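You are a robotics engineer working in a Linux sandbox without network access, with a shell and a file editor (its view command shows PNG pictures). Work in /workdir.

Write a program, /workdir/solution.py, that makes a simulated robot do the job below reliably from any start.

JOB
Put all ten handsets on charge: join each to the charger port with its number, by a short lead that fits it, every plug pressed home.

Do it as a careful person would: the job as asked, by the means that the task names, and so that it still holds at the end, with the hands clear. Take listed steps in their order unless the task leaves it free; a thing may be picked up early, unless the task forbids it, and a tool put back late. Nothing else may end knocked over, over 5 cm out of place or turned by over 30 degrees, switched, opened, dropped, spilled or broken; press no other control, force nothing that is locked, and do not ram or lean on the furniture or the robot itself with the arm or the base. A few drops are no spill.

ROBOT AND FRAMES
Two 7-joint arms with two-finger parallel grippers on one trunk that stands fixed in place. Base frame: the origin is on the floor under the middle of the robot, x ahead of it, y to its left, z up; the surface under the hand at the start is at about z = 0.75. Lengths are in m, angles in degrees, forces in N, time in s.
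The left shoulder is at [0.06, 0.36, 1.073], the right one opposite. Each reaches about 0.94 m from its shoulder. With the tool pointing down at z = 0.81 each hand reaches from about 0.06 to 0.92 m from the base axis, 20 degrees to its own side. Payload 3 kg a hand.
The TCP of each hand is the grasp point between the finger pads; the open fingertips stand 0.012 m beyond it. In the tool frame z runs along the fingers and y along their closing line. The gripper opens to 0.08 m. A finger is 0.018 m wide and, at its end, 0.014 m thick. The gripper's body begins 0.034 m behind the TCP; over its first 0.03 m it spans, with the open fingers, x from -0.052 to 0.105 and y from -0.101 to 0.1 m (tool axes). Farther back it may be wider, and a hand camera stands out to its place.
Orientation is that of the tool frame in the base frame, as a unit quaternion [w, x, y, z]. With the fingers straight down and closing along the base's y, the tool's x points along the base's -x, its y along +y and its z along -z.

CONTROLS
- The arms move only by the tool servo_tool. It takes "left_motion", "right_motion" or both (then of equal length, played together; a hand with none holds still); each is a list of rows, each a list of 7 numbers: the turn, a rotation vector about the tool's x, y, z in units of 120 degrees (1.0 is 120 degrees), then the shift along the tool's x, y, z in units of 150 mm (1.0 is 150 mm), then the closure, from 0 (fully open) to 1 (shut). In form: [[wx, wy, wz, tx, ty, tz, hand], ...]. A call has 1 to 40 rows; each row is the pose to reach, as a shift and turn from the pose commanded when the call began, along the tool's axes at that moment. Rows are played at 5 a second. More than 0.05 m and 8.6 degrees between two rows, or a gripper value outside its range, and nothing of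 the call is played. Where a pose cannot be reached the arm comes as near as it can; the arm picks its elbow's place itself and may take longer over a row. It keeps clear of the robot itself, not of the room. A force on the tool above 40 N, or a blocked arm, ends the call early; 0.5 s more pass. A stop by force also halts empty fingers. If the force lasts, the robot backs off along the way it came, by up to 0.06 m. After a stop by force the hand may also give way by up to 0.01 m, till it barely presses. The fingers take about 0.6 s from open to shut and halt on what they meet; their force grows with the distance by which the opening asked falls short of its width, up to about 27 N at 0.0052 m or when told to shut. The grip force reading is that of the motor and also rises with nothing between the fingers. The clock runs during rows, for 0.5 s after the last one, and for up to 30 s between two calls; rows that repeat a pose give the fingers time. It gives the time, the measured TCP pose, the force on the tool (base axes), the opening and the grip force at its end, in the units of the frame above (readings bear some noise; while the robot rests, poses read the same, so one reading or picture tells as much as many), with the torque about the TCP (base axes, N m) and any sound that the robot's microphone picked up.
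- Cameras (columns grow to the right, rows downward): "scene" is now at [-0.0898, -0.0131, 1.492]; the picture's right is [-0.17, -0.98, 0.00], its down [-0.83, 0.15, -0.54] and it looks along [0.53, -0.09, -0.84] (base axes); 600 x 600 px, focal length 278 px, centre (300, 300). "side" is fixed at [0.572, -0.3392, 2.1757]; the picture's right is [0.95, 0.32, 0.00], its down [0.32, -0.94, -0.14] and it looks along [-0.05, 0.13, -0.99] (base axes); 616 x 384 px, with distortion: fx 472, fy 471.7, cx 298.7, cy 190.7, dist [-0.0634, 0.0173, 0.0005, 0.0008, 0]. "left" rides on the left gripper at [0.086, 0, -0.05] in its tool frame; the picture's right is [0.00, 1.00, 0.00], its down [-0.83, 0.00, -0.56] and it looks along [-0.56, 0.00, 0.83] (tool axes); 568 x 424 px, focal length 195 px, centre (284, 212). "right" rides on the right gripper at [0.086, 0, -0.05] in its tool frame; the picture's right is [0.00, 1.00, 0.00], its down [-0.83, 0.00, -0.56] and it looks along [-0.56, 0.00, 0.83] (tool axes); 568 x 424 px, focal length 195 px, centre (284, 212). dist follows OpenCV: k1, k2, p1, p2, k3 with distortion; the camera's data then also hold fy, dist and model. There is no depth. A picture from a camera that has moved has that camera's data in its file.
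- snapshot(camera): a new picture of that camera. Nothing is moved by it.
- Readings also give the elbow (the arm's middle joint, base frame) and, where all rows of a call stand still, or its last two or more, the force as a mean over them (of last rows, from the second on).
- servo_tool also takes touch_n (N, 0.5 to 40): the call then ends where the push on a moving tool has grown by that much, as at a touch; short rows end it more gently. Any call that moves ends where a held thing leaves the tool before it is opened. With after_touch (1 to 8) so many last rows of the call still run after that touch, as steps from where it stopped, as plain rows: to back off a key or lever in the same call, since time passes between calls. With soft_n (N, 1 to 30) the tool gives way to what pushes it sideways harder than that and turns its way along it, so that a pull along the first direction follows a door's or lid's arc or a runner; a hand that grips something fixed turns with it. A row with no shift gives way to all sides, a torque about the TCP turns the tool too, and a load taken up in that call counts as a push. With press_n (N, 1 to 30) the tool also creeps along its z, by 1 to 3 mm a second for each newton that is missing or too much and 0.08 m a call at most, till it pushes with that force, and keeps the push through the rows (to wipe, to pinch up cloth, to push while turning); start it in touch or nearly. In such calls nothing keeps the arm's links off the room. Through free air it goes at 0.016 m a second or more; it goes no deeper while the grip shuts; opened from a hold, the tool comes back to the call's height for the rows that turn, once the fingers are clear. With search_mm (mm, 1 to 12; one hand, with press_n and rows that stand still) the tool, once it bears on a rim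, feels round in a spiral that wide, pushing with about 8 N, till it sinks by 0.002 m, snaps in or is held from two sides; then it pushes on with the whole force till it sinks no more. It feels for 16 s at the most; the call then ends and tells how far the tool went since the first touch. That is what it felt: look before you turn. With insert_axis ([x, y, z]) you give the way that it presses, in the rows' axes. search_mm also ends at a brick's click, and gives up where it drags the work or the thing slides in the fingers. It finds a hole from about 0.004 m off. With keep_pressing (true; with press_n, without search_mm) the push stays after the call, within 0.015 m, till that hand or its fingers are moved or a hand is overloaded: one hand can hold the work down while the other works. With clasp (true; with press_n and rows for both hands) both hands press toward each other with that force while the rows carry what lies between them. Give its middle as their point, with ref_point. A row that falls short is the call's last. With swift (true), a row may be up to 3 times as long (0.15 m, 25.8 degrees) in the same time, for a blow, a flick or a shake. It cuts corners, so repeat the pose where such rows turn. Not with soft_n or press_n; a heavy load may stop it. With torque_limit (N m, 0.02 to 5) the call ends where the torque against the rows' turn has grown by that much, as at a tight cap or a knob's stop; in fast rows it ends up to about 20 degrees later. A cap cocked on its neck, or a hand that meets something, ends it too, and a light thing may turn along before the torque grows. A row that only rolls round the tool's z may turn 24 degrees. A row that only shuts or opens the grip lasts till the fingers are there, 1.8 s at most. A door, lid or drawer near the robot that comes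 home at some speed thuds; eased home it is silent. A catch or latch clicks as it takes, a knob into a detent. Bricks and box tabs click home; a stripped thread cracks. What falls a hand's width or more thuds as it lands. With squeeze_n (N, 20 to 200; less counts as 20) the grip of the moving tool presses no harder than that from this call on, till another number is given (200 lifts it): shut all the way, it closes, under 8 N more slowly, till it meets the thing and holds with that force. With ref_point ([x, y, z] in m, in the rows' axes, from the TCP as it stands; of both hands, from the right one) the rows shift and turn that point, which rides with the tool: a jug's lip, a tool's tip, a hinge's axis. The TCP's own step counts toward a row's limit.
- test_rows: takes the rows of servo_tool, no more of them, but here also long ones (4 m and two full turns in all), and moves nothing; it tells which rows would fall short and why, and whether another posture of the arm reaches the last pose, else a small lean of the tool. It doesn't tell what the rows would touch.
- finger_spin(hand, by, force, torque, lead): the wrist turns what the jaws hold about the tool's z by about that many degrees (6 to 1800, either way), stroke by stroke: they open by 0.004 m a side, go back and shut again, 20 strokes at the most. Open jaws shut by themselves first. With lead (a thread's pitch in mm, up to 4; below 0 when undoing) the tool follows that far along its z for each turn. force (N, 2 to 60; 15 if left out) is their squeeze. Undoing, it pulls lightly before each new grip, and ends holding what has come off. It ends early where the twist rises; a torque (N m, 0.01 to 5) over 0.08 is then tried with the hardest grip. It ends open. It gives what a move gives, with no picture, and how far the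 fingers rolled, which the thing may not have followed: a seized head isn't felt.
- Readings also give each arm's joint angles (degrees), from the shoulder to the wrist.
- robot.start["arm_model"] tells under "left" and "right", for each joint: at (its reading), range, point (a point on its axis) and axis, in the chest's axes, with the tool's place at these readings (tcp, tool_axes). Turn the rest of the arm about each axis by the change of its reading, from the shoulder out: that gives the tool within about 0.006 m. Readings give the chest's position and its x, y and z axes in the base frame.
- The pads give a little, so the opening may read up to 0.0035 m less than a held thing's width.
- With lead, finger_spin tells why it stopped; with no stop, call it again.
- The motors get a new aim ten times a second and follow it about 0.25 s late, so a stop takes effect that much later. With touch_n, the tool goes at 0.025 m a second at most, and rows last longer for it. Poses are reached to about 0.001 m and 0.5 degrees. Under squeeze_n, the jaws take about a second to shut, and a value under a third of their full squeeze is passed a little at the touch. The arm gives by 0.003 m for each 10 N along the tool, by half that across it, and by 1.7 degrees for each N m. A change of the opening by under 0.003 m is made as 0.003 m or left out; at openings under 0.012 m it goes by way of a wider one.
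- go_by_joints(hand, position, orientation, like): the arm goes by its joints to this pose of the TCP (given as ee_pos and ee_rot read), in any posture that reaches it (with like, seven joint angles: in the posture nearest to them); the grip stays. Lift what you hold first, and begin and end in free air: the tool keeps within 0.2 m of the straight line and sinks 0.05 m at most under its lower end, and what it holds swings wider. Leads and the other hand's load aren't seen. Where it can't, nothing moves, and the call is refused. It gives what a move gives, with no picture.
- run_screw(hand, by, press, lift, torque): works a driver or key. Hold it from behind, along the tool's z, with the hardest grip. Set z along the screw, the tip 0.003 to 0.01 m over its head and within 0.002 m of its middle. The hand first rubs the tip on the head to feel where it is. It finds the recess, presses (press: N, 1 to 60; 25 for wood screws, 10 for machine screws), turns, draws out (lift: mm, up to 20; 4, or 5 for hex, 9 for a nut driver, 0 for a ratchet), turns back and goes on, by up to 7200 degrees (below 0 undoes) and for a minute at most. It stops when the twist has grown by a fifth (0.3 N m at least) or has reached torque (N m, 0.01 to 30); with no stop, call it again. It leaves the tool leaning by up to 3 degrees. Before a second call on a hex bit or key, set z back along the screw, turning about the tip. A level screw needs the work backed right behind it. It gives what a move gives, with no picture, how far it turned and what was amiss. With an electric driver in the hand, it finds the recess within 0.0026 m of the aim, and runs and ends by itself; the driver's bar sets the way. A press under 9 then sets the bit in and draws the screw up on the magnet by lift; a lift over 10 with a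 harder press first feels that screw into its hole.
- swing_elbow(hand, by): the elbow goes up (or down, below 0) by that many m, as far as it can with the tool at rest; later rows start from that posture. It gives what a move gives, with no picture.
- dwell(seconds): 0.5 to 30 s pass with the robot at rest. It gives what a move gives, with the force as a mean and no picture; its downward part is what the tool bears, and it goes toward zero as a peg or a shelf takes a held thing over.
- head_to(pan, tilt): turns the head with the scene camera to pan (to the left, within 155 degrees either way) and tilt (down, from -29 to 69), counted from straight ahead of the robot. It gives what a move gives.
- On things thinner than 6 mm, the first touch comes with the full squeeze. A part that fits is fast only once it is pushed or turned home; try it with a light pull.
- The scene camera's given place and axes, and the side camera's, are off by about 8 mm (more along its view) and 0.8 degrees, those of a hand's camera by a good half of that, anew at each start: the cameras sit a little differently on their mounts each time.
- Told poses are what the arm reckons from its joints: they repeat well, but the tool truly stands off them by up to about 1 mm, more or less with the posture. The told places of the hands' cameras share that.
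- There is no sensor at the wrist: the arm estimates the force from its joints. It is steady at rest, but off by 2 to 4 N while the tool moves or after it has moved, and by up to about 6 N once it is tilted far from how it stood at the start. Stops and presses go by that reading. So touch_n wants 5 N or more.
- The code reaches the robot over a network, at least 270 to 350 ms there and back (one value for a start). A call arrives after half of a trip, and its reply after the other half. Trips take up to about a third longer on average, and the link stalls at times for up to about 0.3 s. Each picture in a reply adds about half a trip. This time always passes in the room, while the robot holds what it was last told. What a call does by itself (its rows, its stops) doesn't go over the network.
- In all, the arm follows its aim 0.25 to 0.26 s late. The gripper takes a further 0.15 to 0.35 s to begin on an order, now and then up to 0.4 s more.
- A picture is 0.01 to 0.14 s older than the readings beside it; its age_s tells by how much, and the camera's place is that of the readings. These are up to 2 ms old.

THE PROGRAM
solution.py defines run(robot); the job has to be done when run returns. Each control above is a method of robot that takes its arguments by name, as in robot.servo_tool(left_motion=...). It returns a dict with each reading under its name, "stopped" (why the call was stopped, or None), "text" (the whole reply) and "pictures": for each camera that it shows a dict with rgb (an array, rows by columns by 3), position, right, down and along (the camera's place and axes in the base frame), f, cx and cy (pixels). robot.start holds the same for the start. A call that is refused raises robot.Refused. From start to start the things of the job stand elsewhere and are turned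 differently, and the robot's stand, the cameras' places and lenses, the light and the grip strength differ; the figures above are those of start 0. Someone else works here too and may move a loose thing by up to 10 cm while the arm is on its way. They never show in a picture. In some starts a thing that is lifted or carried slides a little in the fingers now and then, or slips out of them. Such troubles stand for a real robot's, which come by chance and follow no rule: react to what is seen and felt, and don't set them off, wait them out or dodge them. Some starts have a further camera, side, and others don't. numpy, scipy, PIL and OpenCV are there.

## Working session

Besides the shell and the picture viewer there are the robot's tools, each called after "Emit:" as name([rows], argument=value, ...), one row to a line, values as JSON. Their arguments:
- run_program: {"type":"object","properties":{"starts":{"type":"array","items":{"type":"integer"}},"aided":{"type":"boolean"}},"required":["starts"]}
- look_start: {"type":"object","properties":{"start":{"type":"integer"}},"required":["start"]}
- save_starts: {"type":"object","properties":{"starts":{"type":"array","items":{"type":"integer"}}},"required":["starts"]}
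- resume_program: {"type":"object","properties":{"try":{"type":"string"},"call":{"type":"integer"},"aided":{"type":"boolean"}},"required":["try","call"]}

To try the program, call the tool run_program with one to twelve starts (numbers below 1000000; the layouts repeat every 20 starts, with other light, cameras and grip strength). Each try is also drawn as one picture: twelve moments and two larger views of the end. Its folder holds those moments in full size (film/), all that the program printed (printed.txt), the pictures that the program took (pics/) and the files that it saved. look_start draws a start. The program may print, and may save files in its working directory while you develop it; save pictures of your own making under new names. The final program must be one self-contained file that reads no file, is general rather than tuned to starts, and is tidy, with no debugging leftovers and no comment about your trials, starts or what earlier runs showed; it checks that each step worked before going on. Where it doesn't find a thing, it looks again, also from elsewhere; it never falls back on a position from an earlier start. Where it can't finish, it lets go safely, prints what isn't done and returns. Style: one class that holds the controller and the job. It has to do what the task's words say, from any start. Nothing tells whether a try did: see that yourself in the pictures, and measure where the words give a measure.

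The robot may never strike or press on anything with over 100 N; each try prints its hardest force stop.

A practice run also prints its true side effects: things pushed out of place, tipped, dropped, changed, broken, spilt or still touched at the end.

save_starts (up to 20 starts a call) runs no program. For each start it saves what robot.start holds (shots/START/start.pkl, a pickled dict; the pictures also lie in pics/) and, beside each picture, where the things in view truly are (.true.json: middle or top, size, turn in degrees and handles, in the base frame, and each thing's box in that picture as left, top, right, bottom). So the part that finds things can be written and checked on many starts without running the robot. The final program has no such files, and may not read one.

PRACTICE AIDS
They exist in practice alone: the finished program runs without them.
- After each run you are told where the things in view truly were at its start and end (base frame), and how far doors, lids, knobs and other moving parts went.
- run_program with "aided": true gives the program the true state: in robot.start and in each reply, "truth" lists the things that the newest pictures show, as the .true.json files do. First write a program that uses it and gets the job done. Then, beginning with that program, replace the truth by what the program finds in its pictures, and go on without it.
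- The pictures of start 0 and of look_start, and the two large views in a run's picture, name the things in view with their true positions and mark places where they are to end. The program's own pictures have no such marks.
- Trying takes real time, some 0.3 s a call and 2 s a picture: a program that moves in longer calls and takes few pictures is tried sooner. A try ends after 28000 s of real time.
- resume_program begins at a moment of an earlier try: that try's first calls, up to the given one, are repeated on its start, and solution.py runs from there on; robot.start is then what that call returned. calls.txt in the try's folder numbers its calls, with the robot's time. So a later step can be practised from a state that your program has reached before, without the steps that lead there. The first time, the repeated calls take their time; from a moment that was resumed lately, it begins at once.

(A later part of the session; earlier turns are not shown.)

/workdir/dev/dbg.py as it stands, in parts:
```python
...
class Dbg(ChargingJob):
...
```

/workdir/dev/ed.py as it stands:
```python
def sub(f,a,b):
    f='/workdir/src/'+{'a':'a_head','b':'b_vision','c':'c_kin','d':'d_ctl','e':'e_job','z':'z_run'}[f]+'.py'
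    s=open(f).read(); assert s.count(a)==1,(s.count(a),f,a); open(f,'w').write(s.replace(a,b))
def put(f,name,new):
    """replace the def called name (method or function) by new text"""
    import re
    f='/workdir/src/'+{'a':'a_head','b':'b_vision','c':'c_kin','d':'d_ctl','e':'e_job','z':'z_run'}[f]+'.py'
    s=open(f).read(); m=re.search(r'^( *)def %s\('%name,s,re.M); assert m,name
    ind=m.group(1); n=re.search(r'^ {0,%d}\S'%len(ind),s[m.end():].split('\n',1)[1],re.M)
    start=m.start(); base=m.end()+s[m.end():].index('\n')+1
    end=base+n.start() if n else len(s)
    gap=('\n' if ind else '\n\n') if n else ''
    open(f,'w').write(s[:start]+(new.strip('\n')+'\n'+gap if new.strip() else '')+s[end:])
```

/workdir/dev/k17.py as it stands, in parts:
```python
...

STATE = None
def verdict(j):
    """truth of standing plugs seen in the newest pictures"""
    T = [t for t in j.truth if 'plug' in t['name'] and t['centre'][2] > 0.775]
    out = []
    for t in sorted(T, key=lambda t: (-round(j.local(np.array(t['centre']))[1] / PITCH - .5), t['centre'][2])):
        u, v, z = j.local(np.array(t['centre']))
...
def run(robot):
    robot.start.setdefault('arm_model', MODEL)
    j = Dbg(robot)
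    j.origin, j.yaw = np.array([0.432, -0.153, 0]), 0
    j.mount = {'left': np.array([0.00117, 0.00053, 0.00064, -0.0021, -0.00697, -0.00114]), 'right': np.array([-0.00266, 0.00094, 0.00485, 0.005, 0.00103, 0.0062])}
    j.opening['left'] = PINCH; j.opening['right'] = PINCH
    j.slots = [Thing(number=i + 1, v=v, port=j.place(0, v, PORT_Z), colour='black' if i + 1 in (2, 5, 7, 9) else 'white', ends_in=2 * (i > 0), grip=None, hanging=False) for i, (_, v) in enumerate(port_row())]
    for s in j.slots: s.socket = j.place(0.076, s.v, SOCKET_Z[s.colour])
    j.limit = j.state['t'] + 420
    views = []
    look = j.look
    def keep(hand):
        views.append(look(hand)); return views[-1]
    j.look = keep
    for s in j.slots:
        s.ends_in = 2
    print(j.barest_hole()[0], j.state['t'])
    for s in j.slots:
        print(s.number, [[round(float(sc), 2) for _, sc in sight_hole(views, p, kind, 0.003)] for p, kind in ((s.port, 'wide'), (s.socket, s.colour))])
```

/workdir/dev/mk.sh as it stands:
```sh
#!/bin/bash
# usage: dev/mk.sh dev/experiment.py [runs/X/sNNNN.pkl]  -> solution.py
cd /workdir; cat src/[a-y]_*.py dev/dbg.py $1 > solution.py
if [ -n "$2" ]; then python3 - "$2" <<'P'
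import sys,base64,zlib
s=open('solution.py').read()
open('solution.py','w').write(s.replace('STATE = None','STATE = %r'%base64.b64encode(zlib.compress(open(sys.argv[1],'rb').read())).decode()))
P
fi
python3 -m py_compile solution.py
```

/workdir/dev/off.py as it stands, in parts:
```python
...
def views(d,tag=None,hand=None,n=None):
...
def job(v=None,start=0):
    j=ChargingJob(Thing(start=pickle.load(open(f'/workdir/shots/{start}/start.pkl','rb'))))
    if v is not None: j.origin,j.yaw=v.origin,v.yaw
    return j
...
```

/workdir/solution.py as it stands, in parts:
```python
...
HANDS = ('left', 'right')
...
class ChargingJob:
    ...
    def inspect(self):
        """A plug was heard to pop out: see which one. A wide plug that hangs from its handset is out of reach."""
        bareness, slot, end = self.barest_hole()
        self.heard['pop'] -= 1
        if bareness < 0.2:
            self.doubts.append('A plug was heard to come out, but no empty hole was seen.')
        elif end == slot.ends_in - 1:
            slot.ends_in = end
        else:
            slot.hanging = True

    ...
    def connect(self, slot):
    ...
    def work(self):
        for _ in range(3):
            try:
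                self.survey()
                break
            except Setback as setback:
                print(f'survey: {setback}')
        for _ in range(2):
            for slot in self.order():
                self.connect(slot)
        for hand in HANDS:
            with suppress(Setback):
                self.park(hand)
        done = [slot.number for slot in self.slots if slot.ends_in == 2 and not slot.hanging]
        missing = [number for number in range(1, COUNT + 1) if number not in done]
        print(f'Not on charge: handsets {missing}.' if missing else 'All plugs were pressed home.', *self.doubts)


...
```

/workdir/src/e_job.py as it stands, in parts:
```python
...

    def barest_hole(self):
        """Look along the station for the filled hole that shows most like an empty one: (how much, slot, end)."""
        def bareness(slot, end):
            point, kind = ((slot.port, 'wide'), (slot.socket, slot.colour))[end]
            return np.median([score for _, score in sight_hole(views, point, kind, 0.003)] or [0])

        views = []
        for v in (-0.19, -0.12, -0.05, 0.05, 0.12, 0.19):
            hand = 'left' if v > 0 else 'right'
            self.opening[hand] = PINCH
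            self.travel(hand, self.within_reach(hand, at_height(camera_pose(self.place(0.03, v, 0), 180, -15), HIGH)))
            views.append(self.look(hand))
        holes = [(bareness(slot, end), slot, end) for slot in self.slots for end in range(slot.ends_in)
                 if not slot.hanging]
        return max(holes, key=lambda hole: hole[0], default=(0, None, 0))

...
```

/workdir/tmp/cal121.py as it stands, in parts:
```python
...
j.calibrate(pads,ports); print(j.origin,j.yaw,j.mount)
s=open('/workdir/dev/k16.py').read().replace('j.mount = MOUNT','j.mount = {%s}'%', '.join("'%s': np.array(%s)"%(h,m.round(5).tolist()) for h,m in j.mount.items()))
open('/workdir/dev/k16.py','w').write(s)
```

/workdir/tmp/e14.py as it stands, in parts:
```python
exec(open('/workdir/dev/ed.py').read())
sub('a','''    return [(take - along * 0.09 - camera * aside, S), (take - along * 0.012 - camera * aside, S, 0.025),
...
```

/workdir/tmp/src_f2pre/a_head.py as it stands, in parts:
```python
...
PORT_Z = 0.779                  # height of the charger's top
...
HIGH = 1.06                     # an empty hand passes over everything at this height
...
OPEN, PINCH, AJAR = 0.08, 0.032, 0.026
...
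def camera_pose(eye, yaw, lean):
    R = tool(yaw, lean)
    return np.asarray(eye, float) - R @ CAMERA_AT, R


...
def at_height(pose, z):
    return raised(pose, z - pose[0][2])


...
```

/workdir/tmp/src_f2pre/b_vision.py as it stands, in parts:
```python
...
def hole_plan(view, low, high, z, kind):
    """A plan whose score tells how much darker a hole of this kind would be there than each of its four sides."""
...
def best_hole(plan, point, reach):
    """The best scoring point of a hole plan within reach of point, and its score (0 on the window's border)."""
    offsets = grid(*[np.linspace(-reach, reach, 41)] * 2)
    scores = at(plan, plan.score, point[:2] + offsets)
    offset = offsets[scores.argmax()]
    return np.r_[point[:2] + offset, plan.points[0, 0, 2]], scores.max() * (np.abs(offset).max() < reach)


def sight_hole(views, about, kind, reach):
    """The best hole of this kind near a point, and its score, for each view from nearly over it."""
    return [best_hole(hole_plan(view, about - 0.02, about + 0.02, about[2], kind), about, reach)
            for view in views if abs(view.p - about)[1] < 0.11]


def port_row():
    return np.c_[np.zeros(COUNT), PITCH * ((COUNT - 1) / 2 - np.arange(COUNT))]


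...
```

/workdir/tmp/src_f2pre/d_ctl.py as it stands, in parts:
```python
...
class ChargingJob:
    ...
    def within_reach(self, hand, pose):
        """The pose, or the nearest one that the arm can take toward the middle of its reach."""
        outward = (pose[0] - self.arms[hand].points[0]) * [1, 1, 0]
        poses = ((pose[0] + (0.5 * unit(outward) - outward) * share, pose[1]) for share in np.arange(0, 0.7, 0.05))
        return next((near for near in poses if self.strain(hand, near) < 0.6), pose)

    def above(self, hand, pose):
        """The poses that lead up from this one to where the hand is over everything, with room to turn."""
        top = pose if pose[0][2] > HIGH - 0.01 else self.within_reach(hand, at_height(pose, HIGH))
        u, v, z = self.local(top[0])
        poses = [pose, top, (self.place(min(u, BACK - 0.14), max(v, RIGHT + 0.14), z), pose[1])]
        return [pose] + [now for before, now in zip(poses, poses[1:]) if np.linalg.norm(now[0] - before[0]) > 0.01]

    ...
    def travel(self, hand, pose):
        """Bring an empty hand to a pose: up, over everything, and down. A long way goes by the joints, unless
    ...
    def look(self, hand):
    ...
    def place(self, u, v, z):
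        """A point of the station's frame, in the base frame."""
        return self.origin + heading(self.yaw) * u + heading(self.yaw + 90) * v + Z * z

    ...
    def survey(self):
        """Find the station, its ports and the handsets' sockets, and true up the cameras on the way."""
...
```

View /workdir/tmp/m.png

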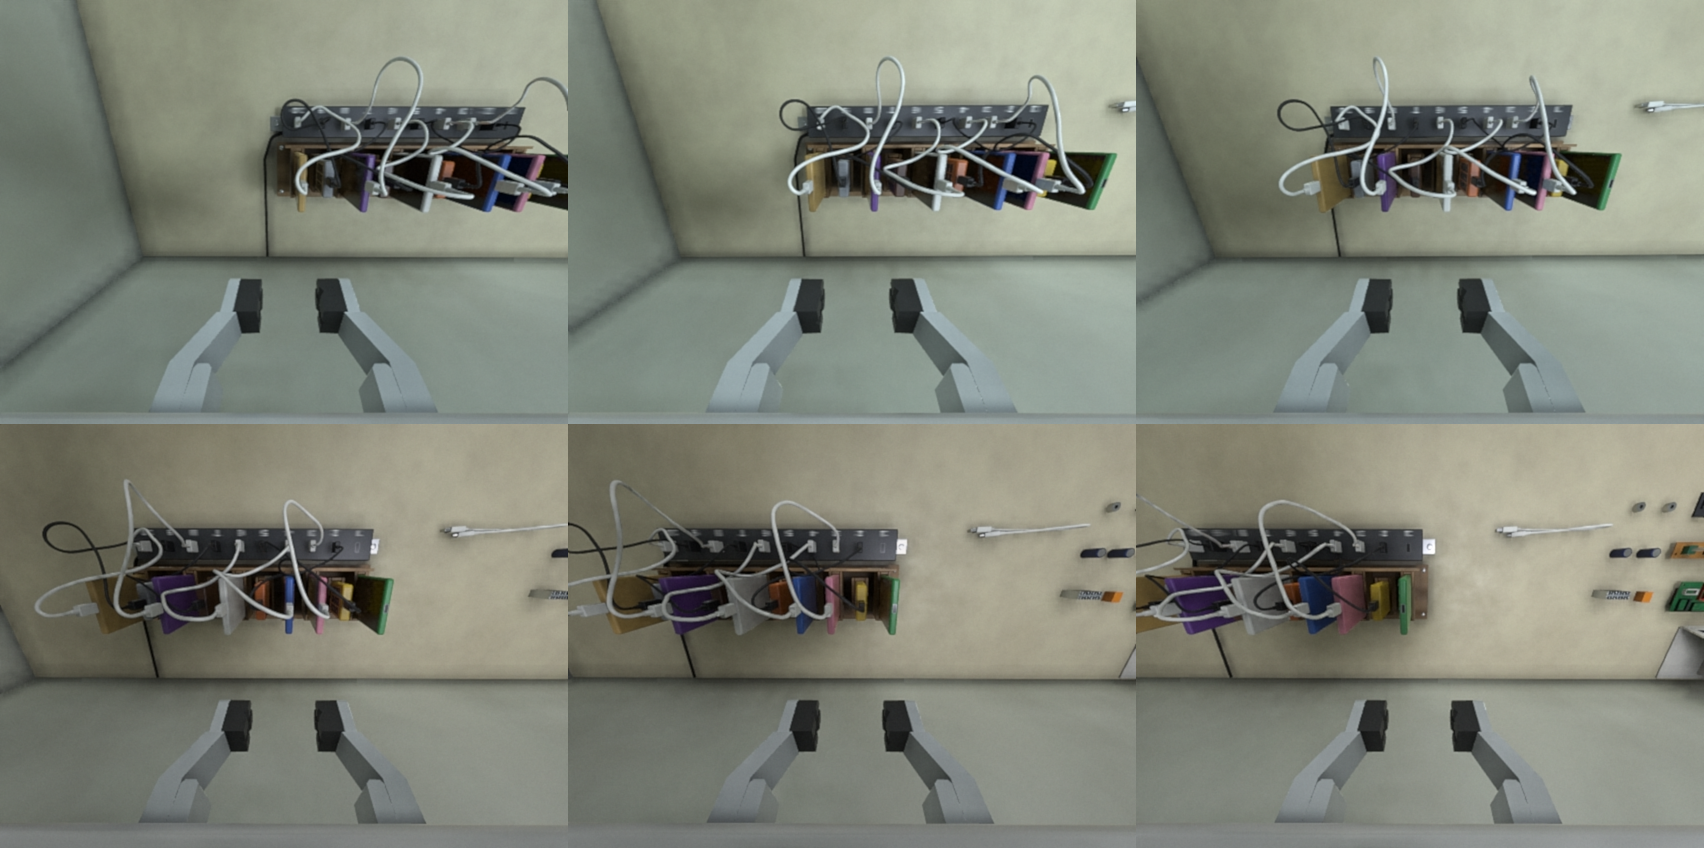

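```bash
cd /workdir; cat dev/off.py; cat dev/sock.py | head -40
```

```text
import pickle,glob,json,time,sys,os,copy,traceback
exec(''.join(open(f).read() for f in sorted(glob.glob('/workdir/src/[a-y]_*.py')))+open('/workdir/dev/dbg.py').read())
np.set_printoptions(precision=4,suppress=True,linewidth=170)
def rundir(d):
    d=str(d); g=glob.glob(f'/workdir/runs/{d}') or sorted(glob.glob(f'/workdir/runs/{d.zfill(3)}_*')); return g[0]
def draw(plan,plugs,z=1.0):
    im=plan.rgb.copy(); im[~plan.seen]//=2; im=cv2.resize(im,None,fx=z,fy=z,interpolation=cv2.INTER_CUBIC)
    for p in plugs:
        L,w,t,tip=PLUGS[p.kind][:4]; h=(t if p.on_edge else w)/2+0.002
        o=np.array([[0,h],[tip+0.002,0],[0,-h],[-L,-h],[-L,h]])
        q=((placed(np.array([[*p.face[:2],p.yaw]]),o)[0]-plan.low)/plan.step+0.5)[:,::-1]*z-0.5
        col=(255,0,0) if p.kind=='wide' else (0,0,255)
        cv2.polylines(im,[np.round(q*8).astype(np.int32)],True,col,1,cv2.LINE_AA,3)
        for c in p.cable: cv2.circle(im,tuple(int(v) for v in (c[:2]-plan.low)[::-1]/plan.step*z),1,(0,200,0),-1)
        cv2.putText(im,'%d%s'%(p.score*100,'e' if p.on_edge else ''),tuple(int(v) for v in q[3]+[6,0]),0,0.4,col,1)
    return im
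def pics(d):
    """call number -> picture file"""
    d=rundir(d); G=sorted(glob.glob(d+'/pics/*.png'),key=lambda g:int(os.path.basename(g).split('_')[0]))
    N=[int(l.split()[0][1:]) for l in open(d+'/log.txt') if l.startswith('#') and ' snaps ' in l]
    return dict(zip(N,G[len(G)-len(N):]))
def views(d,tag=None,hand=None,n=None):
    out=[]; P=pics(d); d=rundir(d)
    for f in sorted(glob.glob(d+'/v*.pkl')):
        k=int(f[-8:-4])
        if n is not None and k not in np.atleast_1d(n): continue
        v=Thing(**pickle.load(open(f,'rb'))); v.n=k; v.run=d
        if (tag and v.tag not in tag.split()) or (hand and v.hand!=hand): continue
        v.file=P[k]; v.rgb=cv2.imread(v.file)[...,::-1].copy(); c=np.zeros(v.rgb.shape[:2],np.uint8); c[2:v.clear+2,2:-2]=1; v.clear=c
        out.append(v)
    return out
def job(v=None,start=0):
    j=ChargingJob(Thing(start=pickle.load(open(f'/workdir/shots/{start}/start.pkl','rb'))))
    if v is not None: j.origin,j.yaw=v.origin,v.yaw
    return j
def tile(ims,cols,out='/workdir/tmp/m.png',z=1):
    h=max(i.shape[0] for i in ims);w=max(i.shape[1] for i in ims); W=np.zeros((h*-(-len(ims)//cols),w*cols,3),np.uint8)
    for k,i in enumerate(ims): W[k//cols*h:k//cols*h+i.shape[0],k%cols*w:k%cols*w+i.shape[1]]=i
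    cv2.imwrite(out,cv2.resize(W[...,::-1],None,fx=z,fy=z,interpolation=cv2.INTER_AREA if z<1 else cv2.INTER_CUBIC))
def show(d,ns,cols=3,z=1,out='/workdir/tmp/m.png'):
    P=pics(d); ims=[]
    for n in (ns if not isinstance(ns,tuple) else [k for k in P if ns[0]<=k<=ns[1]]):
        im=cv2.imread(P[n])[...,::-1].copy()
        if im.shape[0]==600: im=cv2.resize(im[130:400,110:472],(568,424),interpolation=cv2.INTER_CUBIC)
        cv2.putText(im,'%d %s'%(n,P[n].split('_')[-1][:-4]),(4,16),0,0.55,(255,255,0),2); ims.append(im)
    tile(ims,cols,out,z)
exec(open('/workdir/dev/off.py').read())
import re
def socket_peeks(pattern):
    out=[]
    for d in sorted(glob.glob('/workdir/runs/'+pattern)):
        if not os.path.exists(d+'/log.txt'): continue
        L=open(d+'/log.txt').read().split('\n'); P=pics(os.path.basename(d)); slot=None
        for i,l in enumerate(L):
            m=re.match(r'> plug_in_small \[<slot (\d+)',l)
            if m: slot=int(m[1])
            m=re.match(r'>+ press_home \[right \[\s*\S+\s+\S+\s+(\S+?)\s*\]',l)
            if m and float(m[1])>0.85:
                n=int(L[i+1].split()[0][1:])
                if n in P: out.append((os.path.basename(d),slot,n,P[n],'black' if float(m[1])<0.89 else 'white'))
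    return out
if __name__=='__main__':
    S=[s for p in sys.argv[2:] for s in socket_peeks(p) if s[4]==sys.argv[1]]
    print(len(S)); ims=[]
    for d,slot,n,f,c in S[:64]:
        im=cv2.imread(f)[...,::-1][200:400,174:394].copy(); cv2.putText(im,'%s:%d'%(d.split('start')[1],slot),(4,16),0,0.55,(255,0,0),2); ims.append(im)
    tile(ims,8,z=0.85)
```

```bash
cd /workdir; python3 - <<'E'
exec(open('/workdir/dev/off.py').read())
V=views('059_start121')
j=job(V[0])
for v in V[-3:]:
    for name,p,kind in (('port',j.place(0,port_row()[0,1],PORT_Z),'wide'),('sock',j.place(0.076,port_row()[0,1],0.902),'white')):
        pl=hole_plan(v,p-0.02,p+0.02,p[2],kind)
        q,s=best_hole(pl,p,0.008); print(v.n,name,(q-p)*1000,round(s,2),best_hole(pl,p,0.003)[1])
E
```

```text
11 port [-1.2 -0.8  0. ] 0.02 0.014662692
11 sock [0.8 0.4 0. ] 0.21 0.20522375
13 port [-0.4 -1.6  0. ] 0.01 0.013039391
13 sock [ 4.8 -6.8  0. ] 0.04 0.0
15 port [-0.4 -1.2  0. ] 0.28 0.2837992
15 sock [ 0.4 -0.8  0. ] 0.38 0.38028994
```

```bash
cd /workdir; python3 - <<'E'
k=open('dev/k16.py').read()
k=k[:k.index('    j.limit =')]+'''    j.limit = j.state['t'] + 420
    views = []
    for s in j.slots[::-1]:
        hand = 'left' if s.v > 0 else 'right'
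        j.opening[hand] = PINCH
        j.travel(hand, j.within_reach(hand, at_height(camera_pose(j.place(0.03, s.v, 0), 180, -15), HIGH)))
        views.append(j.look(hand))
    for s in j.slots:
        print(s.number, [[round(float(sc), 2) for _, sc in sight_hole(views, p, kind, 0.003)] for p, kind in ((s.port, 'wide'), (s.socket, s.colour))])
'''
open('dev/k17.py','w').write(k)
E
dev/mk.sh dev/k17.py; grep -n "origin\|mount\|socket" dev/k15.py | cut -c1-250
```

```text
7:    j.origin, j.yaw = np.array([0.432, -0.153, 0]), 0
20:        j.leave_socket('right'); j.peek('left', 'right')
```

Emit:
resume_program(try="054_start121", call=822, aided=true)

```text
start 121: the program ran to its end; ended at 1770 s after 23 calls; force stops 0; side effects: none; picture: runs/060_start121/film.png
truly, at the start (base frame, m): short white lead middle [0.577, 0.189, 0.753]; wide white plug middle [0.587, 0.1, 0.754], turned -139.0 degrees; narrow white plug middle [0.626, 0.114, 0.753], turned -115.0 degrees; short black lead middle [0.303, -0.416, 0.755]; wide black plug middle [0.291, -0.324, 0.754], turned 75.0 degrees; round-pin black plug middle [0.332, -0.335, 0.754], turned -113.0 degrees; short white lead middle [0.553, 0.194, 0.754]; wide white plug middle [0.492, 0.127, 0.754], turned -133.0 degrees; narrow white plug middle [0.527, 0.111, 0.754], turned -121.0 degrees; short white lead middle [0.257, 0.25, 0.752]; wide white plug middle [0.276, 0.163, 0.754], turned -64.0 degrees; narrow white plug middle [0.314, 0.182, 0.753], turned 148.0 degrees; short black lead middle [0.65, -0.512, 0.752]; wide black plug middle [0.629, -0.424, 0.754], turned 90.0 degrees; round-pin black plug middle [0.671, -0.424, 0.754], turned -105.0 degrees; short white lead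 middle [0.506, -0.582, 0.752]
truly, at the end (base frame, m): short white lead middle [0.402, 0.28, 0.769]; wide white plug middle [0.402, 0.186, 0.758], turned -178.0 degrees; narrow white plug middle [0.409, 0.205, 0.759], turned -175.0 degrees; short black lead middle [0.449, -0.307, 0.886]; wide black plug middle [0.432, -0.286, 0.79], turned -89.0 degrees; round-pin black plug middle [0.508, -0.286, 0.883], turned -90.0 degrees; short white lead middle [0.441, -0.078, 0.905]; wide white plug middle [0.432, -0.058, 0.789], turned -90.0 degrees; narrow white plug middle [0.507, -0.058, 0.914], turned 90.0 degrees; short white lead middle [0.457, -0.295, 0.883]; wide white plug middle [0.432, -0.324, 0.79], turned -89.0 degrees; narrow white plug middle [0.508, -0.324, 0.914], turned 90.0 degrees; short black lead middle [0.468, -0.058, 0.886]; wide black plug middle [0.433, -0.02, 0.79], turned -90.0 degrees; round-pin black plug middle [0.508, -0.02, 0.883], turned -90.0 degrees; short white lead middle [0.47, -0.131, 0.896]
1 [[-0.02, 0.09, 0.24], [-0.0, 0.1, 0.38]]
2 [[0.22, 0.0, 0.0, 0.0], [0.08, 0.06, 0.03, 0.05]]
3 [[0.0, -0.0, -0.0, -0.0, -0.12], [0.03, -0.0, -0.0, -0.0, 0.0]]
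4 [[-0.0, 0.01, -0.19, -0.0, -0.0], [0.09, -0.0, -0.14, 0.0, -0.0]]
5 [[0.24, 0.0, 0.0, 0.15, -0.0], [0.0, 0.09, 0.0, 0.25, 0.06]]
6 [[-0.0, -0.05, -0.09, -0.0, -0.0], [0.0, -0.0, -0.0, -0.02, 0.0]]
7 [[0.26, 0.03, 0.03, 0.0, 0.04], [0.0, 0.0, 0.0, 0.08, 0.05]]
8 [[-0.0, 0.02, -0.03, -0.03, -0.0], [0.02, -0.0, -0.0, -0.0, -0.0]]
9 [[0.0, 0.0, 0.0, 0.16], [0.07, 0.1, 0.11, 0.0]]
10 [[-0.13, 0.0, -0.0, 0.04], [-0.0, -0.0, -0.0, -0.0]]
```

```bash
cd /workdir; python3 - <<'E'
exec(open('/workdir/dev/ed.py').read())
put('e','barest_hole','''    def barest_hole(self):
        """Of the holes that were filled, the one that looks most like an empty one: (how much, slot, end).
        A hole shows as dark only from straight above."""
        holes = []
        for slot in self.slots[::-1]:
            if slot.ends_in and not slot.hanging:
                hand = 'left' if slot.v > 0 else 'right'
                pose = at_height(camera_pose(self.place(0.035, slot.v, 0), 180, 0), HIGH)
                self.opening[hand] = PINCH
                self.travel(hand, self.within_reach(hand, pose))
                view, ends = self.look(hand), ((slot.port, 'wide'), (slot.socket, slot.colour))[:slot.ends_in]
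                holes += [(score, slot, end) for end, (point, kind) in enumerate(ends)
                          for _, score in sight_hole([view], point, kind, 0.003)]
        return max(holes, key=lambda hole: hole[0], default=(0, None, 0))
''')
body='''    sh = sight_hole
    def spy(*a):
        r = sh(*a); got.append(round(float(r[0][1]), 2) if r else None); return r
    got = []
    globals()['sight_hole'] = spy
    for s in j.slots: s.ends_in = 2
    j.barest_hole()
    print('ports 10..1', got[::2], 'sockets', got[1::2], j.state['t'])
'''
k=open('dev/k16.py').read()
k=k[:k.index('    j.limit =')]+"    j.limit = j.state['t'] + 420\n"+body
open('dev/k17.py','w').write(k)
open('dev/k18.py','w').write('''
STATE = None
def run(robot):
    j = Dbg(robot)
    j.survey()
'''+body)
E
dev/mk.sh dev/k17.py; sed -n 1,60p dev/dbg.py | cut -c1-160
```

```text
import pickle, time, functools, traceback
def brief(a):
    if isinstance(a, Thing):
        if hasattr(a, 'score'): return '<%s %s%s %.2f (%.4f,%.4f) %d c%d>' % (a.colour[0], a.kind, ' edge' * a.on_edge, a.score, *a.face[:2], a.yaw, len(a.cable
        if hasattr(a, 'number'): return '<slot %d>' % a.number
        if hasattr(a, 'along'): return '<held %s face %s w %.4f>' % (a.kind, np.round(a.face, 4), a.width)
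        return '<>'
    if isinstance(a, (list, tuple)): return '[' + ' '.join(map(brief, a)) + ']'
    if isinstance(a, np.ndarray):
        if a.shape == (3, 3): return 'R(yaw %d z %s)' % (np.degrees(np.arctan2(a[1, 0], a[0, 0])), np.round(a[:, 2], 2))
        return str(np.round(a, 4))
    if isinstance(a, float): return '%.3f' % a
    return '' if callable(a) else str(a)
class Dbg(ChargingJob):
    TRACED = 'survey scan look_closely pick fetch take_lead choose_plug hand_over press_home plug_in_wide find_free_end plug_in_small recover lay_anew lay_out s
    def __init__(s, robot):
        s.logf = open('log.txt', 'w'); s.n = 0; s.t0 = time.time(); s.stack = []; s.truth = []
        super().__init__(robot)
        for name in s.TRACED:
            if hasattr(s, name): setattr(s, name, s.traced(name, getattr(s, name)))
    def traced(s, name, f):
        def g(*a, **k):
            if name in ('plug_in_wide', 'plug_in_small', 'seat_wide', 'press_home'): s.save()
            s.log('>' * (len(s.stack) + 1), name, brief(a)); s.stack.append(name)
            try: r = f(*a, **k)
            except Setback as e:
                if not hasattr(e, 'seen'): e.seen = 1; s.log('!!! SETBACK in', name, e)
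                raise
            finally: s.stack.pop()
            if r is not None and r is not True and name != "inspect" or name in ('pick', 'hand_over'): s.log('<' * (len(s.stack) + 1), name, brief(r), brief(lis
            return r
        return g
    def save(s):
        light = lambda p: Thing(**{**vars(p), 'plan': None})
        d = {k: getattr(s, k) for k in ('opening', 'held', 'mount', 'origin', 'yaw', 'slots')}
        d['loose'] = {z: [light(p) for p in P] for z, P in s.loose.items()}; d['arms'] = s.arms
        pickle.dump(d, open('s%04d.pkl' % s.n, 'wb'))
    def log(s, *a):
        with np.printoptions(precision=4, suppress=True, linewidth=200):
            print(*a, file=s.logf, flush=True)
    limit = 1e9
    def call(s, control, **kw):
        if s.state['t'] > s.limit: raise RuntimeError('too long')
        r = super().call(control, **kw); s.n += 1
        hs = [h for h in HANDS if h + '_motion' in kw or kw.get('hand') == h]
        txt = r.get('text', '')
        extra = [l.replace('tool went since the first touch','') for l in txt.split('\n') if 'heard' in l or 'first touch' in l or 'search' in l or 'short' in l
        s.log('#%d t=%.1f r=%d %s' % (s.n, s.state['t'], time.time() - s.t0, control[:5]),
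              *['%s=%s' % (k[:5], len(v) if 'motion' in k else v) for k, v in kw.items() if k not in ('position', 'orientation', 'like', 'insert_axis')],
              *['| p=%s w=%.4f F=%s q=%s' % (s.state[h + '_ee_pos'], s.width(h), s.state[h + '_force'], np.round(s.state[h + '_joint angles']).astype(int).tolis
              'STOP ' + r['stopped'].replace('stopped in row','').replace('; the commanded pose is now the measured one','').replace('it sank and bears again, o
        if r.get('truth'): s.truth = r['truth']
        return r
    PEEK = False
    def move(s, ways, **k):
        super().move(ways, **k)
        if s.PEEK and any(0.001 < s.width(h) < 0.02 for h in HANDS) and not all(len(w) == 1 and np.allclose(w[0][0], s.pose(h)[0], atol=0.002) and s.opening[h] 
            s.peek('scene', *[h for h in HANDS if s.pose(h)[0][2] < 1.2])
```

Emit:
resume_program(try="054_start121", call=822, aided=true)

```text
start 121: the program ran to its end; ended at 1771 s after 23 calls; force stops 0; side effects: none; picture: runs/061_start121/film.png
truly, at the start (base frame, m): short white lead middle [0.577, 0.189, 0.753]; wide white plug middle [0.587, 0.1, 0.754], turned -139.0 degrees; narrow white plug middle [0.626, 0.114, 0.753], turned -115.0 degrees; short black lead middle [0.303, -0.416, 0.755]; wide black plug middle [0.291, -0.324, 0.754], turned 75.0 degrees; round-pin black plug middle [0.332, -0.335, 0.754], turned -113.0 degrees; short white lead middle [0.553, 0.194, 0.754]; wide white plug middle [0.492, 0.127, 0.754], turned -133.0 degrees; narrow white plug middle [0.527, 0.111, 0.754], turned -121.0 degrees; short white lead middle [0.257, 0.25, 0.752]; wide white plug middle [0.276, 0.163, 0.754], turned -64.0 degrees; narrow white plug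 middle [0.314, 0.182, 0.753], turned 148.0 degrees; short black lead middle [0.65, -0.512, 0.752]; wide black plug middle [0.629, -0.424, 0.754], turned 90.0 degrees; round-pin black plug middle [0.671, -0.424, 0.754], turned -105.0 degrees; short white lead middle [0.506, -0.582, 0.752]
truly, at the end (base frame, m): short white lead middle [0.402, 0.28, 0.769]; wide white plug middle [0.402, 0.186, 0.758], turned -178.0 degrees; narrow white plug middle [0.409, 0.205, 0.759], turned -175.0 degrees; short black lead middle [0.449, -0.307, 0.886]; wide black plug middle [0.432, -0.286, 0.79], turned -89.0 degrees; round-pin black plug middle [0.508, -0.286, 0.883], turned -90.0 degrees; short white lead middle [0.441, -0.078, 0.905]; wide white plug middle [0.432, -0.058, 0.789], turned -90.0 degrees; narrow white plug middle [0.507, -0.058, 0.914], turned 90.0 degrees; short white lead middle [0.457, -0.295, 0.883]; wide white plug middle [0.432, -0.324, 0.79], turned -89.0 degrees; narrow white plug middle [0.508, -0.324, 0.914], turned 90.0 degrees; short black lead middle [0.468, -0.058, 0.886]; wide black plug middle [0.433, -0.02, 0.79], turned -90.0 degrees; round-pin black plug middle [0.508, -0.02, 0.883], turned -90.0 degrees; short white lead middle [0.47, -0.131, 0.896]
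ports 10..1 [-0.0, -0.0, -0.13, 0.0, -0.0, 0.0, -0.19, -0.0, -0.0, 0.36] sockets [-0.11, 0.14, -0.0, 0.0, -0.1, 0.22, -0.13, -0.08, 0.04, 0.41] 1770.2
```

```bash
cd /workdir; dev/mk.sh dev/k18.py
```

```text
(no output)
```

Emit:
run_program(starts=[2,7,13,16], aided=true)

```text
start 2: the program ran to its end; ended at 75 s after 49 calls; force stops 0; side effects: none; picture: runs/062_start2/film.png
truly, at the start (base frame, m): short white lead middle [0.672, 0.269, 0.752]; wide white plug middle [0.676, 0.179, 0.754], turned -73.0 degrees; narrow white plug middle [0.717, 0.191, 0.753], turned 109.0 degrees; short black lead middle [0.332, -0.504, 0.752]; wide black plug middle [0.315, -0.415, 0.754], turned 88.0 degrees; round-pin black plug middle [0.357, -0.417, 0.754], turned -107.0 degrees; short white lead middle [0.537, 0.278, 0.752]; wide white plug middle [0.516, 0.191, 0.754], turned -89.0 degrees; narrow white plug middle [0.558, 0.191, 0.753], turned 93.0 degrees; short white lead middle [0.335, 0.163, 0.752]; wide white plug middle [0.331, 0.071, 0.754], turned -82.0 degrees; narrow white plug middle [0.373, 0.084, 0.753], turned 99.0 degrees; short black lead middle [0.665, -0.471, 0.753]; wide black plug middle [0.674, -0.384, 0.754], turned 32.0 degrees; round-pin black plug middle [0.711, -0.391, 0.754], turned -43.0 degrees; short white lead middle [0.614, -0.462, 0.753]
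truly, at the end (base frame, m): short white lead middle [0.672, 0.269, 0.752]; wide white plug middle [0.676, 0.179, 0.754], turned -73.0 degrees; narrow white plug middle [0.717, 0.191, 0.753], turned 109.0 degrees; short black lead middle [0.332, -0.504, 0.752]; wide black plug middle [0.315, -0.415, 0.754], turned 88.0 degrees; round-pin black plug middle [0.357, -0.417, 0.754], turned -107.0 degrees; short white lead middle [0.537, 0.278, 0.752]; wide white plug middle [0.516, 0.191, 0.754], turned -89.0 degrees; narrow white plug middle [0.558, 0.191, 0.753], turned 93.0 degrees; short white lead middle [0.335, 0.163, 0.752]; wide white plug middle [0.331, 0.071, 0.754], turned -82.0 degrees; narrow white plug middle [0.373, 0.084, 0.753], turned 99.0 degrees; short black lead middle [0.665, -0.471, 0.753]; wide black plug middle [0.674, -0.384, 0.754], turned 32.0 degrees; round-pin black plug middle [0.711, -0.391, 0.754], turned -43.0 degrees; short white lead middle [0.614, -0.462, 0.753]
ports 10..1 [0.58, 0.59, 0.6, 0.57, 0.53, 0.52, 0.46, 0.39, 0.33, 0.3] sockets [1.12, 0.95, 0.99, 0.82, 1.06, 0.57, 0.56, 0.71, 0.56, 0.47] 74.5

start 7: the program ran to its end; ended at 71 s after 49 calls; force stops 0; side effects: none; picture: runs/062_start7/film.png
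truly, at the start (base frame, m): short white lead middle [0.552, 0.292, 0.752]; wide white plug middle [0.519, 0.208, 0.754], turned 101.0 degrees; narrow white plug middle [0.561, 0.203, 0.753], turned -34.0 degrees; short black lead middle [0.271, -0.498, 0.752]; wide black plug middle [0.299, -0.411, 0.754], turned 59.0 degrees; round-pin black plug middle [0.335, -0.433, 0.754], turned -137.0 degrees; short white lead middle [0.468, 0.219, 0.752]; wide white plug middle [0.456, 0.13, 0.754], turned -84.0 degrees; narrow white plug middle [0.498, 0.135, 0.753], turned 99.0 degrees; short white lead middle [0.292, 0.189, 0.752]; wide white plug middle [0.269, 0.103, 0.754], turned -91.0 degrees; narrow white plug middle [0.311, 0.102, 0.753], turned 127.0 degrees; short black lead middle [0.615, -0.436, 0.752]; wide black plug middle [0.606, -0.342, 0.754], turned -60.0 degrees; round-pin black plug middle [0.644, -0.362, 0.754], turned -130.0 degrees; short white lead middle [0.521, -0.525, 0.753]
truly, at the end (base frame, m): short white lead middle [0.552, 0.292, 0.752]; wide white plug middle [0.519, 0.208, 0.754], turned 101.0 degrees; narrow white plug middle [0.561, 0.203, 0.753], turned -34.0 degrees; short black lead middle [0.271, -0.498, 0.752]; wide black plug middle [0.299, -0.411, 0.754], turned 59.0 degrees; round-pin black plug middle [0.335, -0.433, 0.754], turned -137.0 degrees; short white lead middle [0.468, 0.219, 0.752]; wide white plug middle [0.456, 0.13, 0.754], turned -84.0 degrees; narrow white plug middle [0.498, 0.135, 0.753], turned 99.0 degrees; short white lead middle [0.292, 0.189, 0.752]; wide white plug middle [0.269, 0.103, 0.754], turned -91.0 degrees; narrow white plug middle [0.311, 0.102, 0.753], turned 127.0 degrees; short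 black lead middle [0.615, -0.436, 0.752]; wide black plug middle [0.606, -0.342, 0.754], turned -60.0 degrees; round-pin black plug middle [0.644, -0.362, 0.754], turned -130.0 degrees; short white lead middle [0.521, -0.525, 0.753]
ports 10..1 [0.46, 0.51, 0.5, 0.49, 0.5, 0.51, 0.41, 0.49, 0.43, 0.39] sockets [0.85, 0.71, 0.59, 0.56, 0.95, 0.59, 0.6, 0.77, 0.51, 0.55] 70.2

start 13: the program ran to its end; ended at 76 s after 49 calls; force stops 0; side effects: none; picture: runs/062_start13/film.png
truly, at the start (base frame, m): short white lead middle [0.769, 0.152, 0.752]; wide white plug middle [0.724, 0.076, 0.754], turned -113.0 degrees; narrow white plug middle [0.764, 0.062, 0.753], turned 69.0 degrees; short black lead middle [0.454, -0.532, 0.753]; wide black plug middle [0.393, -0.465, 0.755], turned 121.0 degrees; round-pin black plug middle [0.429, -0.446, 0.754], turned -27.0 degrees; short white lead middle [0.599, 0.205, 0.752]; wide white plug middle [0.584, 0.117, 0.754], turned -86.0 degrees; narrow white plug middle [0.626, 0.12, 0.753], turned 97.0 degrees; short white lead middle [0.366, 0.065, 0.752]; wide white plug middle [0.387, -0.022, 0.754], turned -63.0 degrees; narrow white plug middle [0.424, -0.003, 0.753], turned 122.0 degrees; short black lead middle [0.688, -0.632, 0.753]; wide black plug middle [0.668, -0.543, 0.754], turned 88.0 degrees; round-pin black plug middle [0.71, -0.544, 0.754], turned -6.0 degrees; short white lead middle [0.674, -0.564, 0.752]
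truly, at the end (base frame, m): short white lead middle [0.769, 0.152, 0.752]; wide white plug middle [0.724, 0.076, 0.754], turned -113.0 degrees; narrow white plug middle [0.764, 0.062, 0.753], turned 69.0 degrees; short black lead middle [0.454, -0.532, 0.753]; wide black plug middle [0.393, -0.465, 0.755], turned 121.0 degrees; round-pin black plug middle [0.429, -0.446, 0.754], turned -27.0 degrees; short white lead middle [0.599, 0.205, 0.752]; wide white plug middle [0.584, 0.117, 0.754], turned -86.0 degrees; narrow white plug middle [0.626, 0.12, 0.753], turned 97.0 degrees; short white lead middle [0.366, 0.065, 0.752]; wide white plug middle [0.387, -0.022, 0.754], turned -63.0 degrees; narrow white plug middle [0.424, -0.003, 0.753], turned 122.0 degrees; short black lead middle [0.688, -0.632, 0.753]; wide black plug middle [0.668, -0.543, 0.754], turned 88.0 degrees; round-pin black plug middle [0.71, -0.544, 0.754], turned -6.0 degrees; short white lead middle [0.674, -0.564, 0.752]
ports 10..1 [0.45, 0.46, 0.4, 0.41, 0.42, 0.59, 0.6, 0.57, 0.48, 0.44] sockets [0.65, 0.53, 0.5, 0.34, 0.77, 0.67, 0.76, 0.87, 0.62, 0.57] 74.9

start 16: the program ran to its end; ended at 71 s after 49 calls; force stops 0; side effects: none; picture: runs/062_start16/film.png
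truly, at the start (base frame, m): short white lead middle [0.637, 0.202, 0.752]; wide white plug middle [0.621, 0.114, 0.754], turned -87.0 degrees; narrow white plug middle [0.663, 0.116, 0.753], turned 96.0 degrees; short black lead middle [0.373, -0.458, 0.753]; wide black plug middle [0.313, -0.392, 0.754], turned 119.0 degrees; round-pin black plug middle [0.349, -0.372, 0.754], turned -61.0 degrees; short white lead middle [0.453, 0.218, 0.752]; wide white plug middle [0.454, 0.129, 0.754], turned -75.0 degrees; narrow white plug middle [0.495, 0.14, 0.753], turned 107.0 degrees; short white lead middle [0.344, 0.207, 0.752]; wide white plug middle [0.296, 0.134, 0.754], turned -111.0 degrees; narrow white plug middle [0.33, 0.118, 0.753], turned 71.0 degrees; short black lead middle [0.631, -0.586, 0.752]; wide black plug middle [0.61, -0.498, 0.754], turned 90.0 degrees; round-pin black plug middle [0.652, -0.498, 0.754], turned -105.0 degrees; short white lead middle [0.596, -0.436, 0.752]
truly, at the end (base frame, m): short white lead middle [0.637, 0.202, 0.752]; wide white plug middle [0.621, 0.114, 0.754], turned -87.0 degrees; narrow white plug middle [0.663, 0.116, 0.753], turned 96.0 degrees; short black lead middle [0.373, -0.458, 0.753]; wide black plug middle [0.313, -0.392, 0.754], turned 119.0 degrees; round-pin black plug middle [0.349, -0.372, 0.754], turned -61.0 degrees; short white lead middle [0.453, 0.218, 0.752]; wide white plug middle [0.454, 0.129, 0.754], turned -75.0 degrees; narrow white plug middle [0.495, 0.14, 0.753], turned 107.0 degrees; short white lead middle [0.344, 0.207, 0.752]; wide white plug middle [0.296, 0.134, 0.754], turned -111.0 degrees; narrow white plug middle [0.33, 0.118, 0.753], turned 71.0 degrees; short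 black lead middle [0.631, -0.586, 0.752]; wide black plug middle [0.61, -0.498, 0.754], turned 90.0 degrees; round-pin black plug middle [0.652, -0.498, 0.754], turned -105.0 degrees; short white lead middle [0.596, -0.436, 0.752]
ports 10..1 [0.53, 0.5, 0.56, 0.45, 0.53, 0.47, 0.41, 0.38, 0.38, 0.3] sockets [0.74, 0.74, 0.59, 0.52, 0.86, 0.48, 0.53, 0.66, 0.44, 0.43] 70.2
```

```bash
cd /workdir; python3 - <<'E'
exec(open('/workdir/dev/ed.py').read())
sub('e',"        if bareness < 0.2:\n","        if bareness < 0.25:\n")
sub('e','''                self.connect(slot)
        for hand in HANDS:
''','''                self.connect(slot)
        with suppress(Setback):
            bareness, slot, end = self.barest_hole()
            if bareness > 0.4:
                self.doubts.append(f'{("Port", "The socket of handset")[end]} {slot.number} looks empty.')
        for hand in HANDS:
''')
E
cat src/*.py > solution.py; awk 'length>120' solution.py; python3 -m pyflakes solution.py 2>&1 | head; python3 -c "import ast;ast.parse(open('solution.py').read())"; cp solution.py tmp/final_f2.py; rm -rf tmp/src_f2; cp -r src tmp/src_f2; tail -32 solution.py
```

```text
python3.13: No module named pyflakes
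                    self.inspect()
                if slot.ends_in == 2:
                    return
                (self.plug_in_small if slot.ends_in else self.plug_in_wide)(slot)
            except Setback as setback:
                print(f'handset {slot.number}: {setback}')
                self.recover(slot)

    def work(self):
        for _ in range(3):
            try:
                self.survey()
                break
            except Setback as setback:
                print(f'survey: {setback}')
        for _ in range(2):
            for slot in self.order():
                self.connect(slot)
        with suppress(Setback):
            bareness, slot, end = self.barest_hole()
            if bareness > 0.4:
                self.doubts.append(f'{("Port", "The socket of handset")[end]} {slot.number} looks empty.')
        for hand in HANDS:
            with suppress(Setback):
                self.park(hand)
        done = [slot.number for slot in self.slots if slot.ends_in == 2 and not slot.hanging]
        missing = [number for number in range(1, COUNT + 1) if number not in done]
        print(f'Not on charge: handsets {missing}.' if missing else 'All plugs were pressed home.', *self.doubts)


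def run(robot):
    ChargingJob(robot).work()
```

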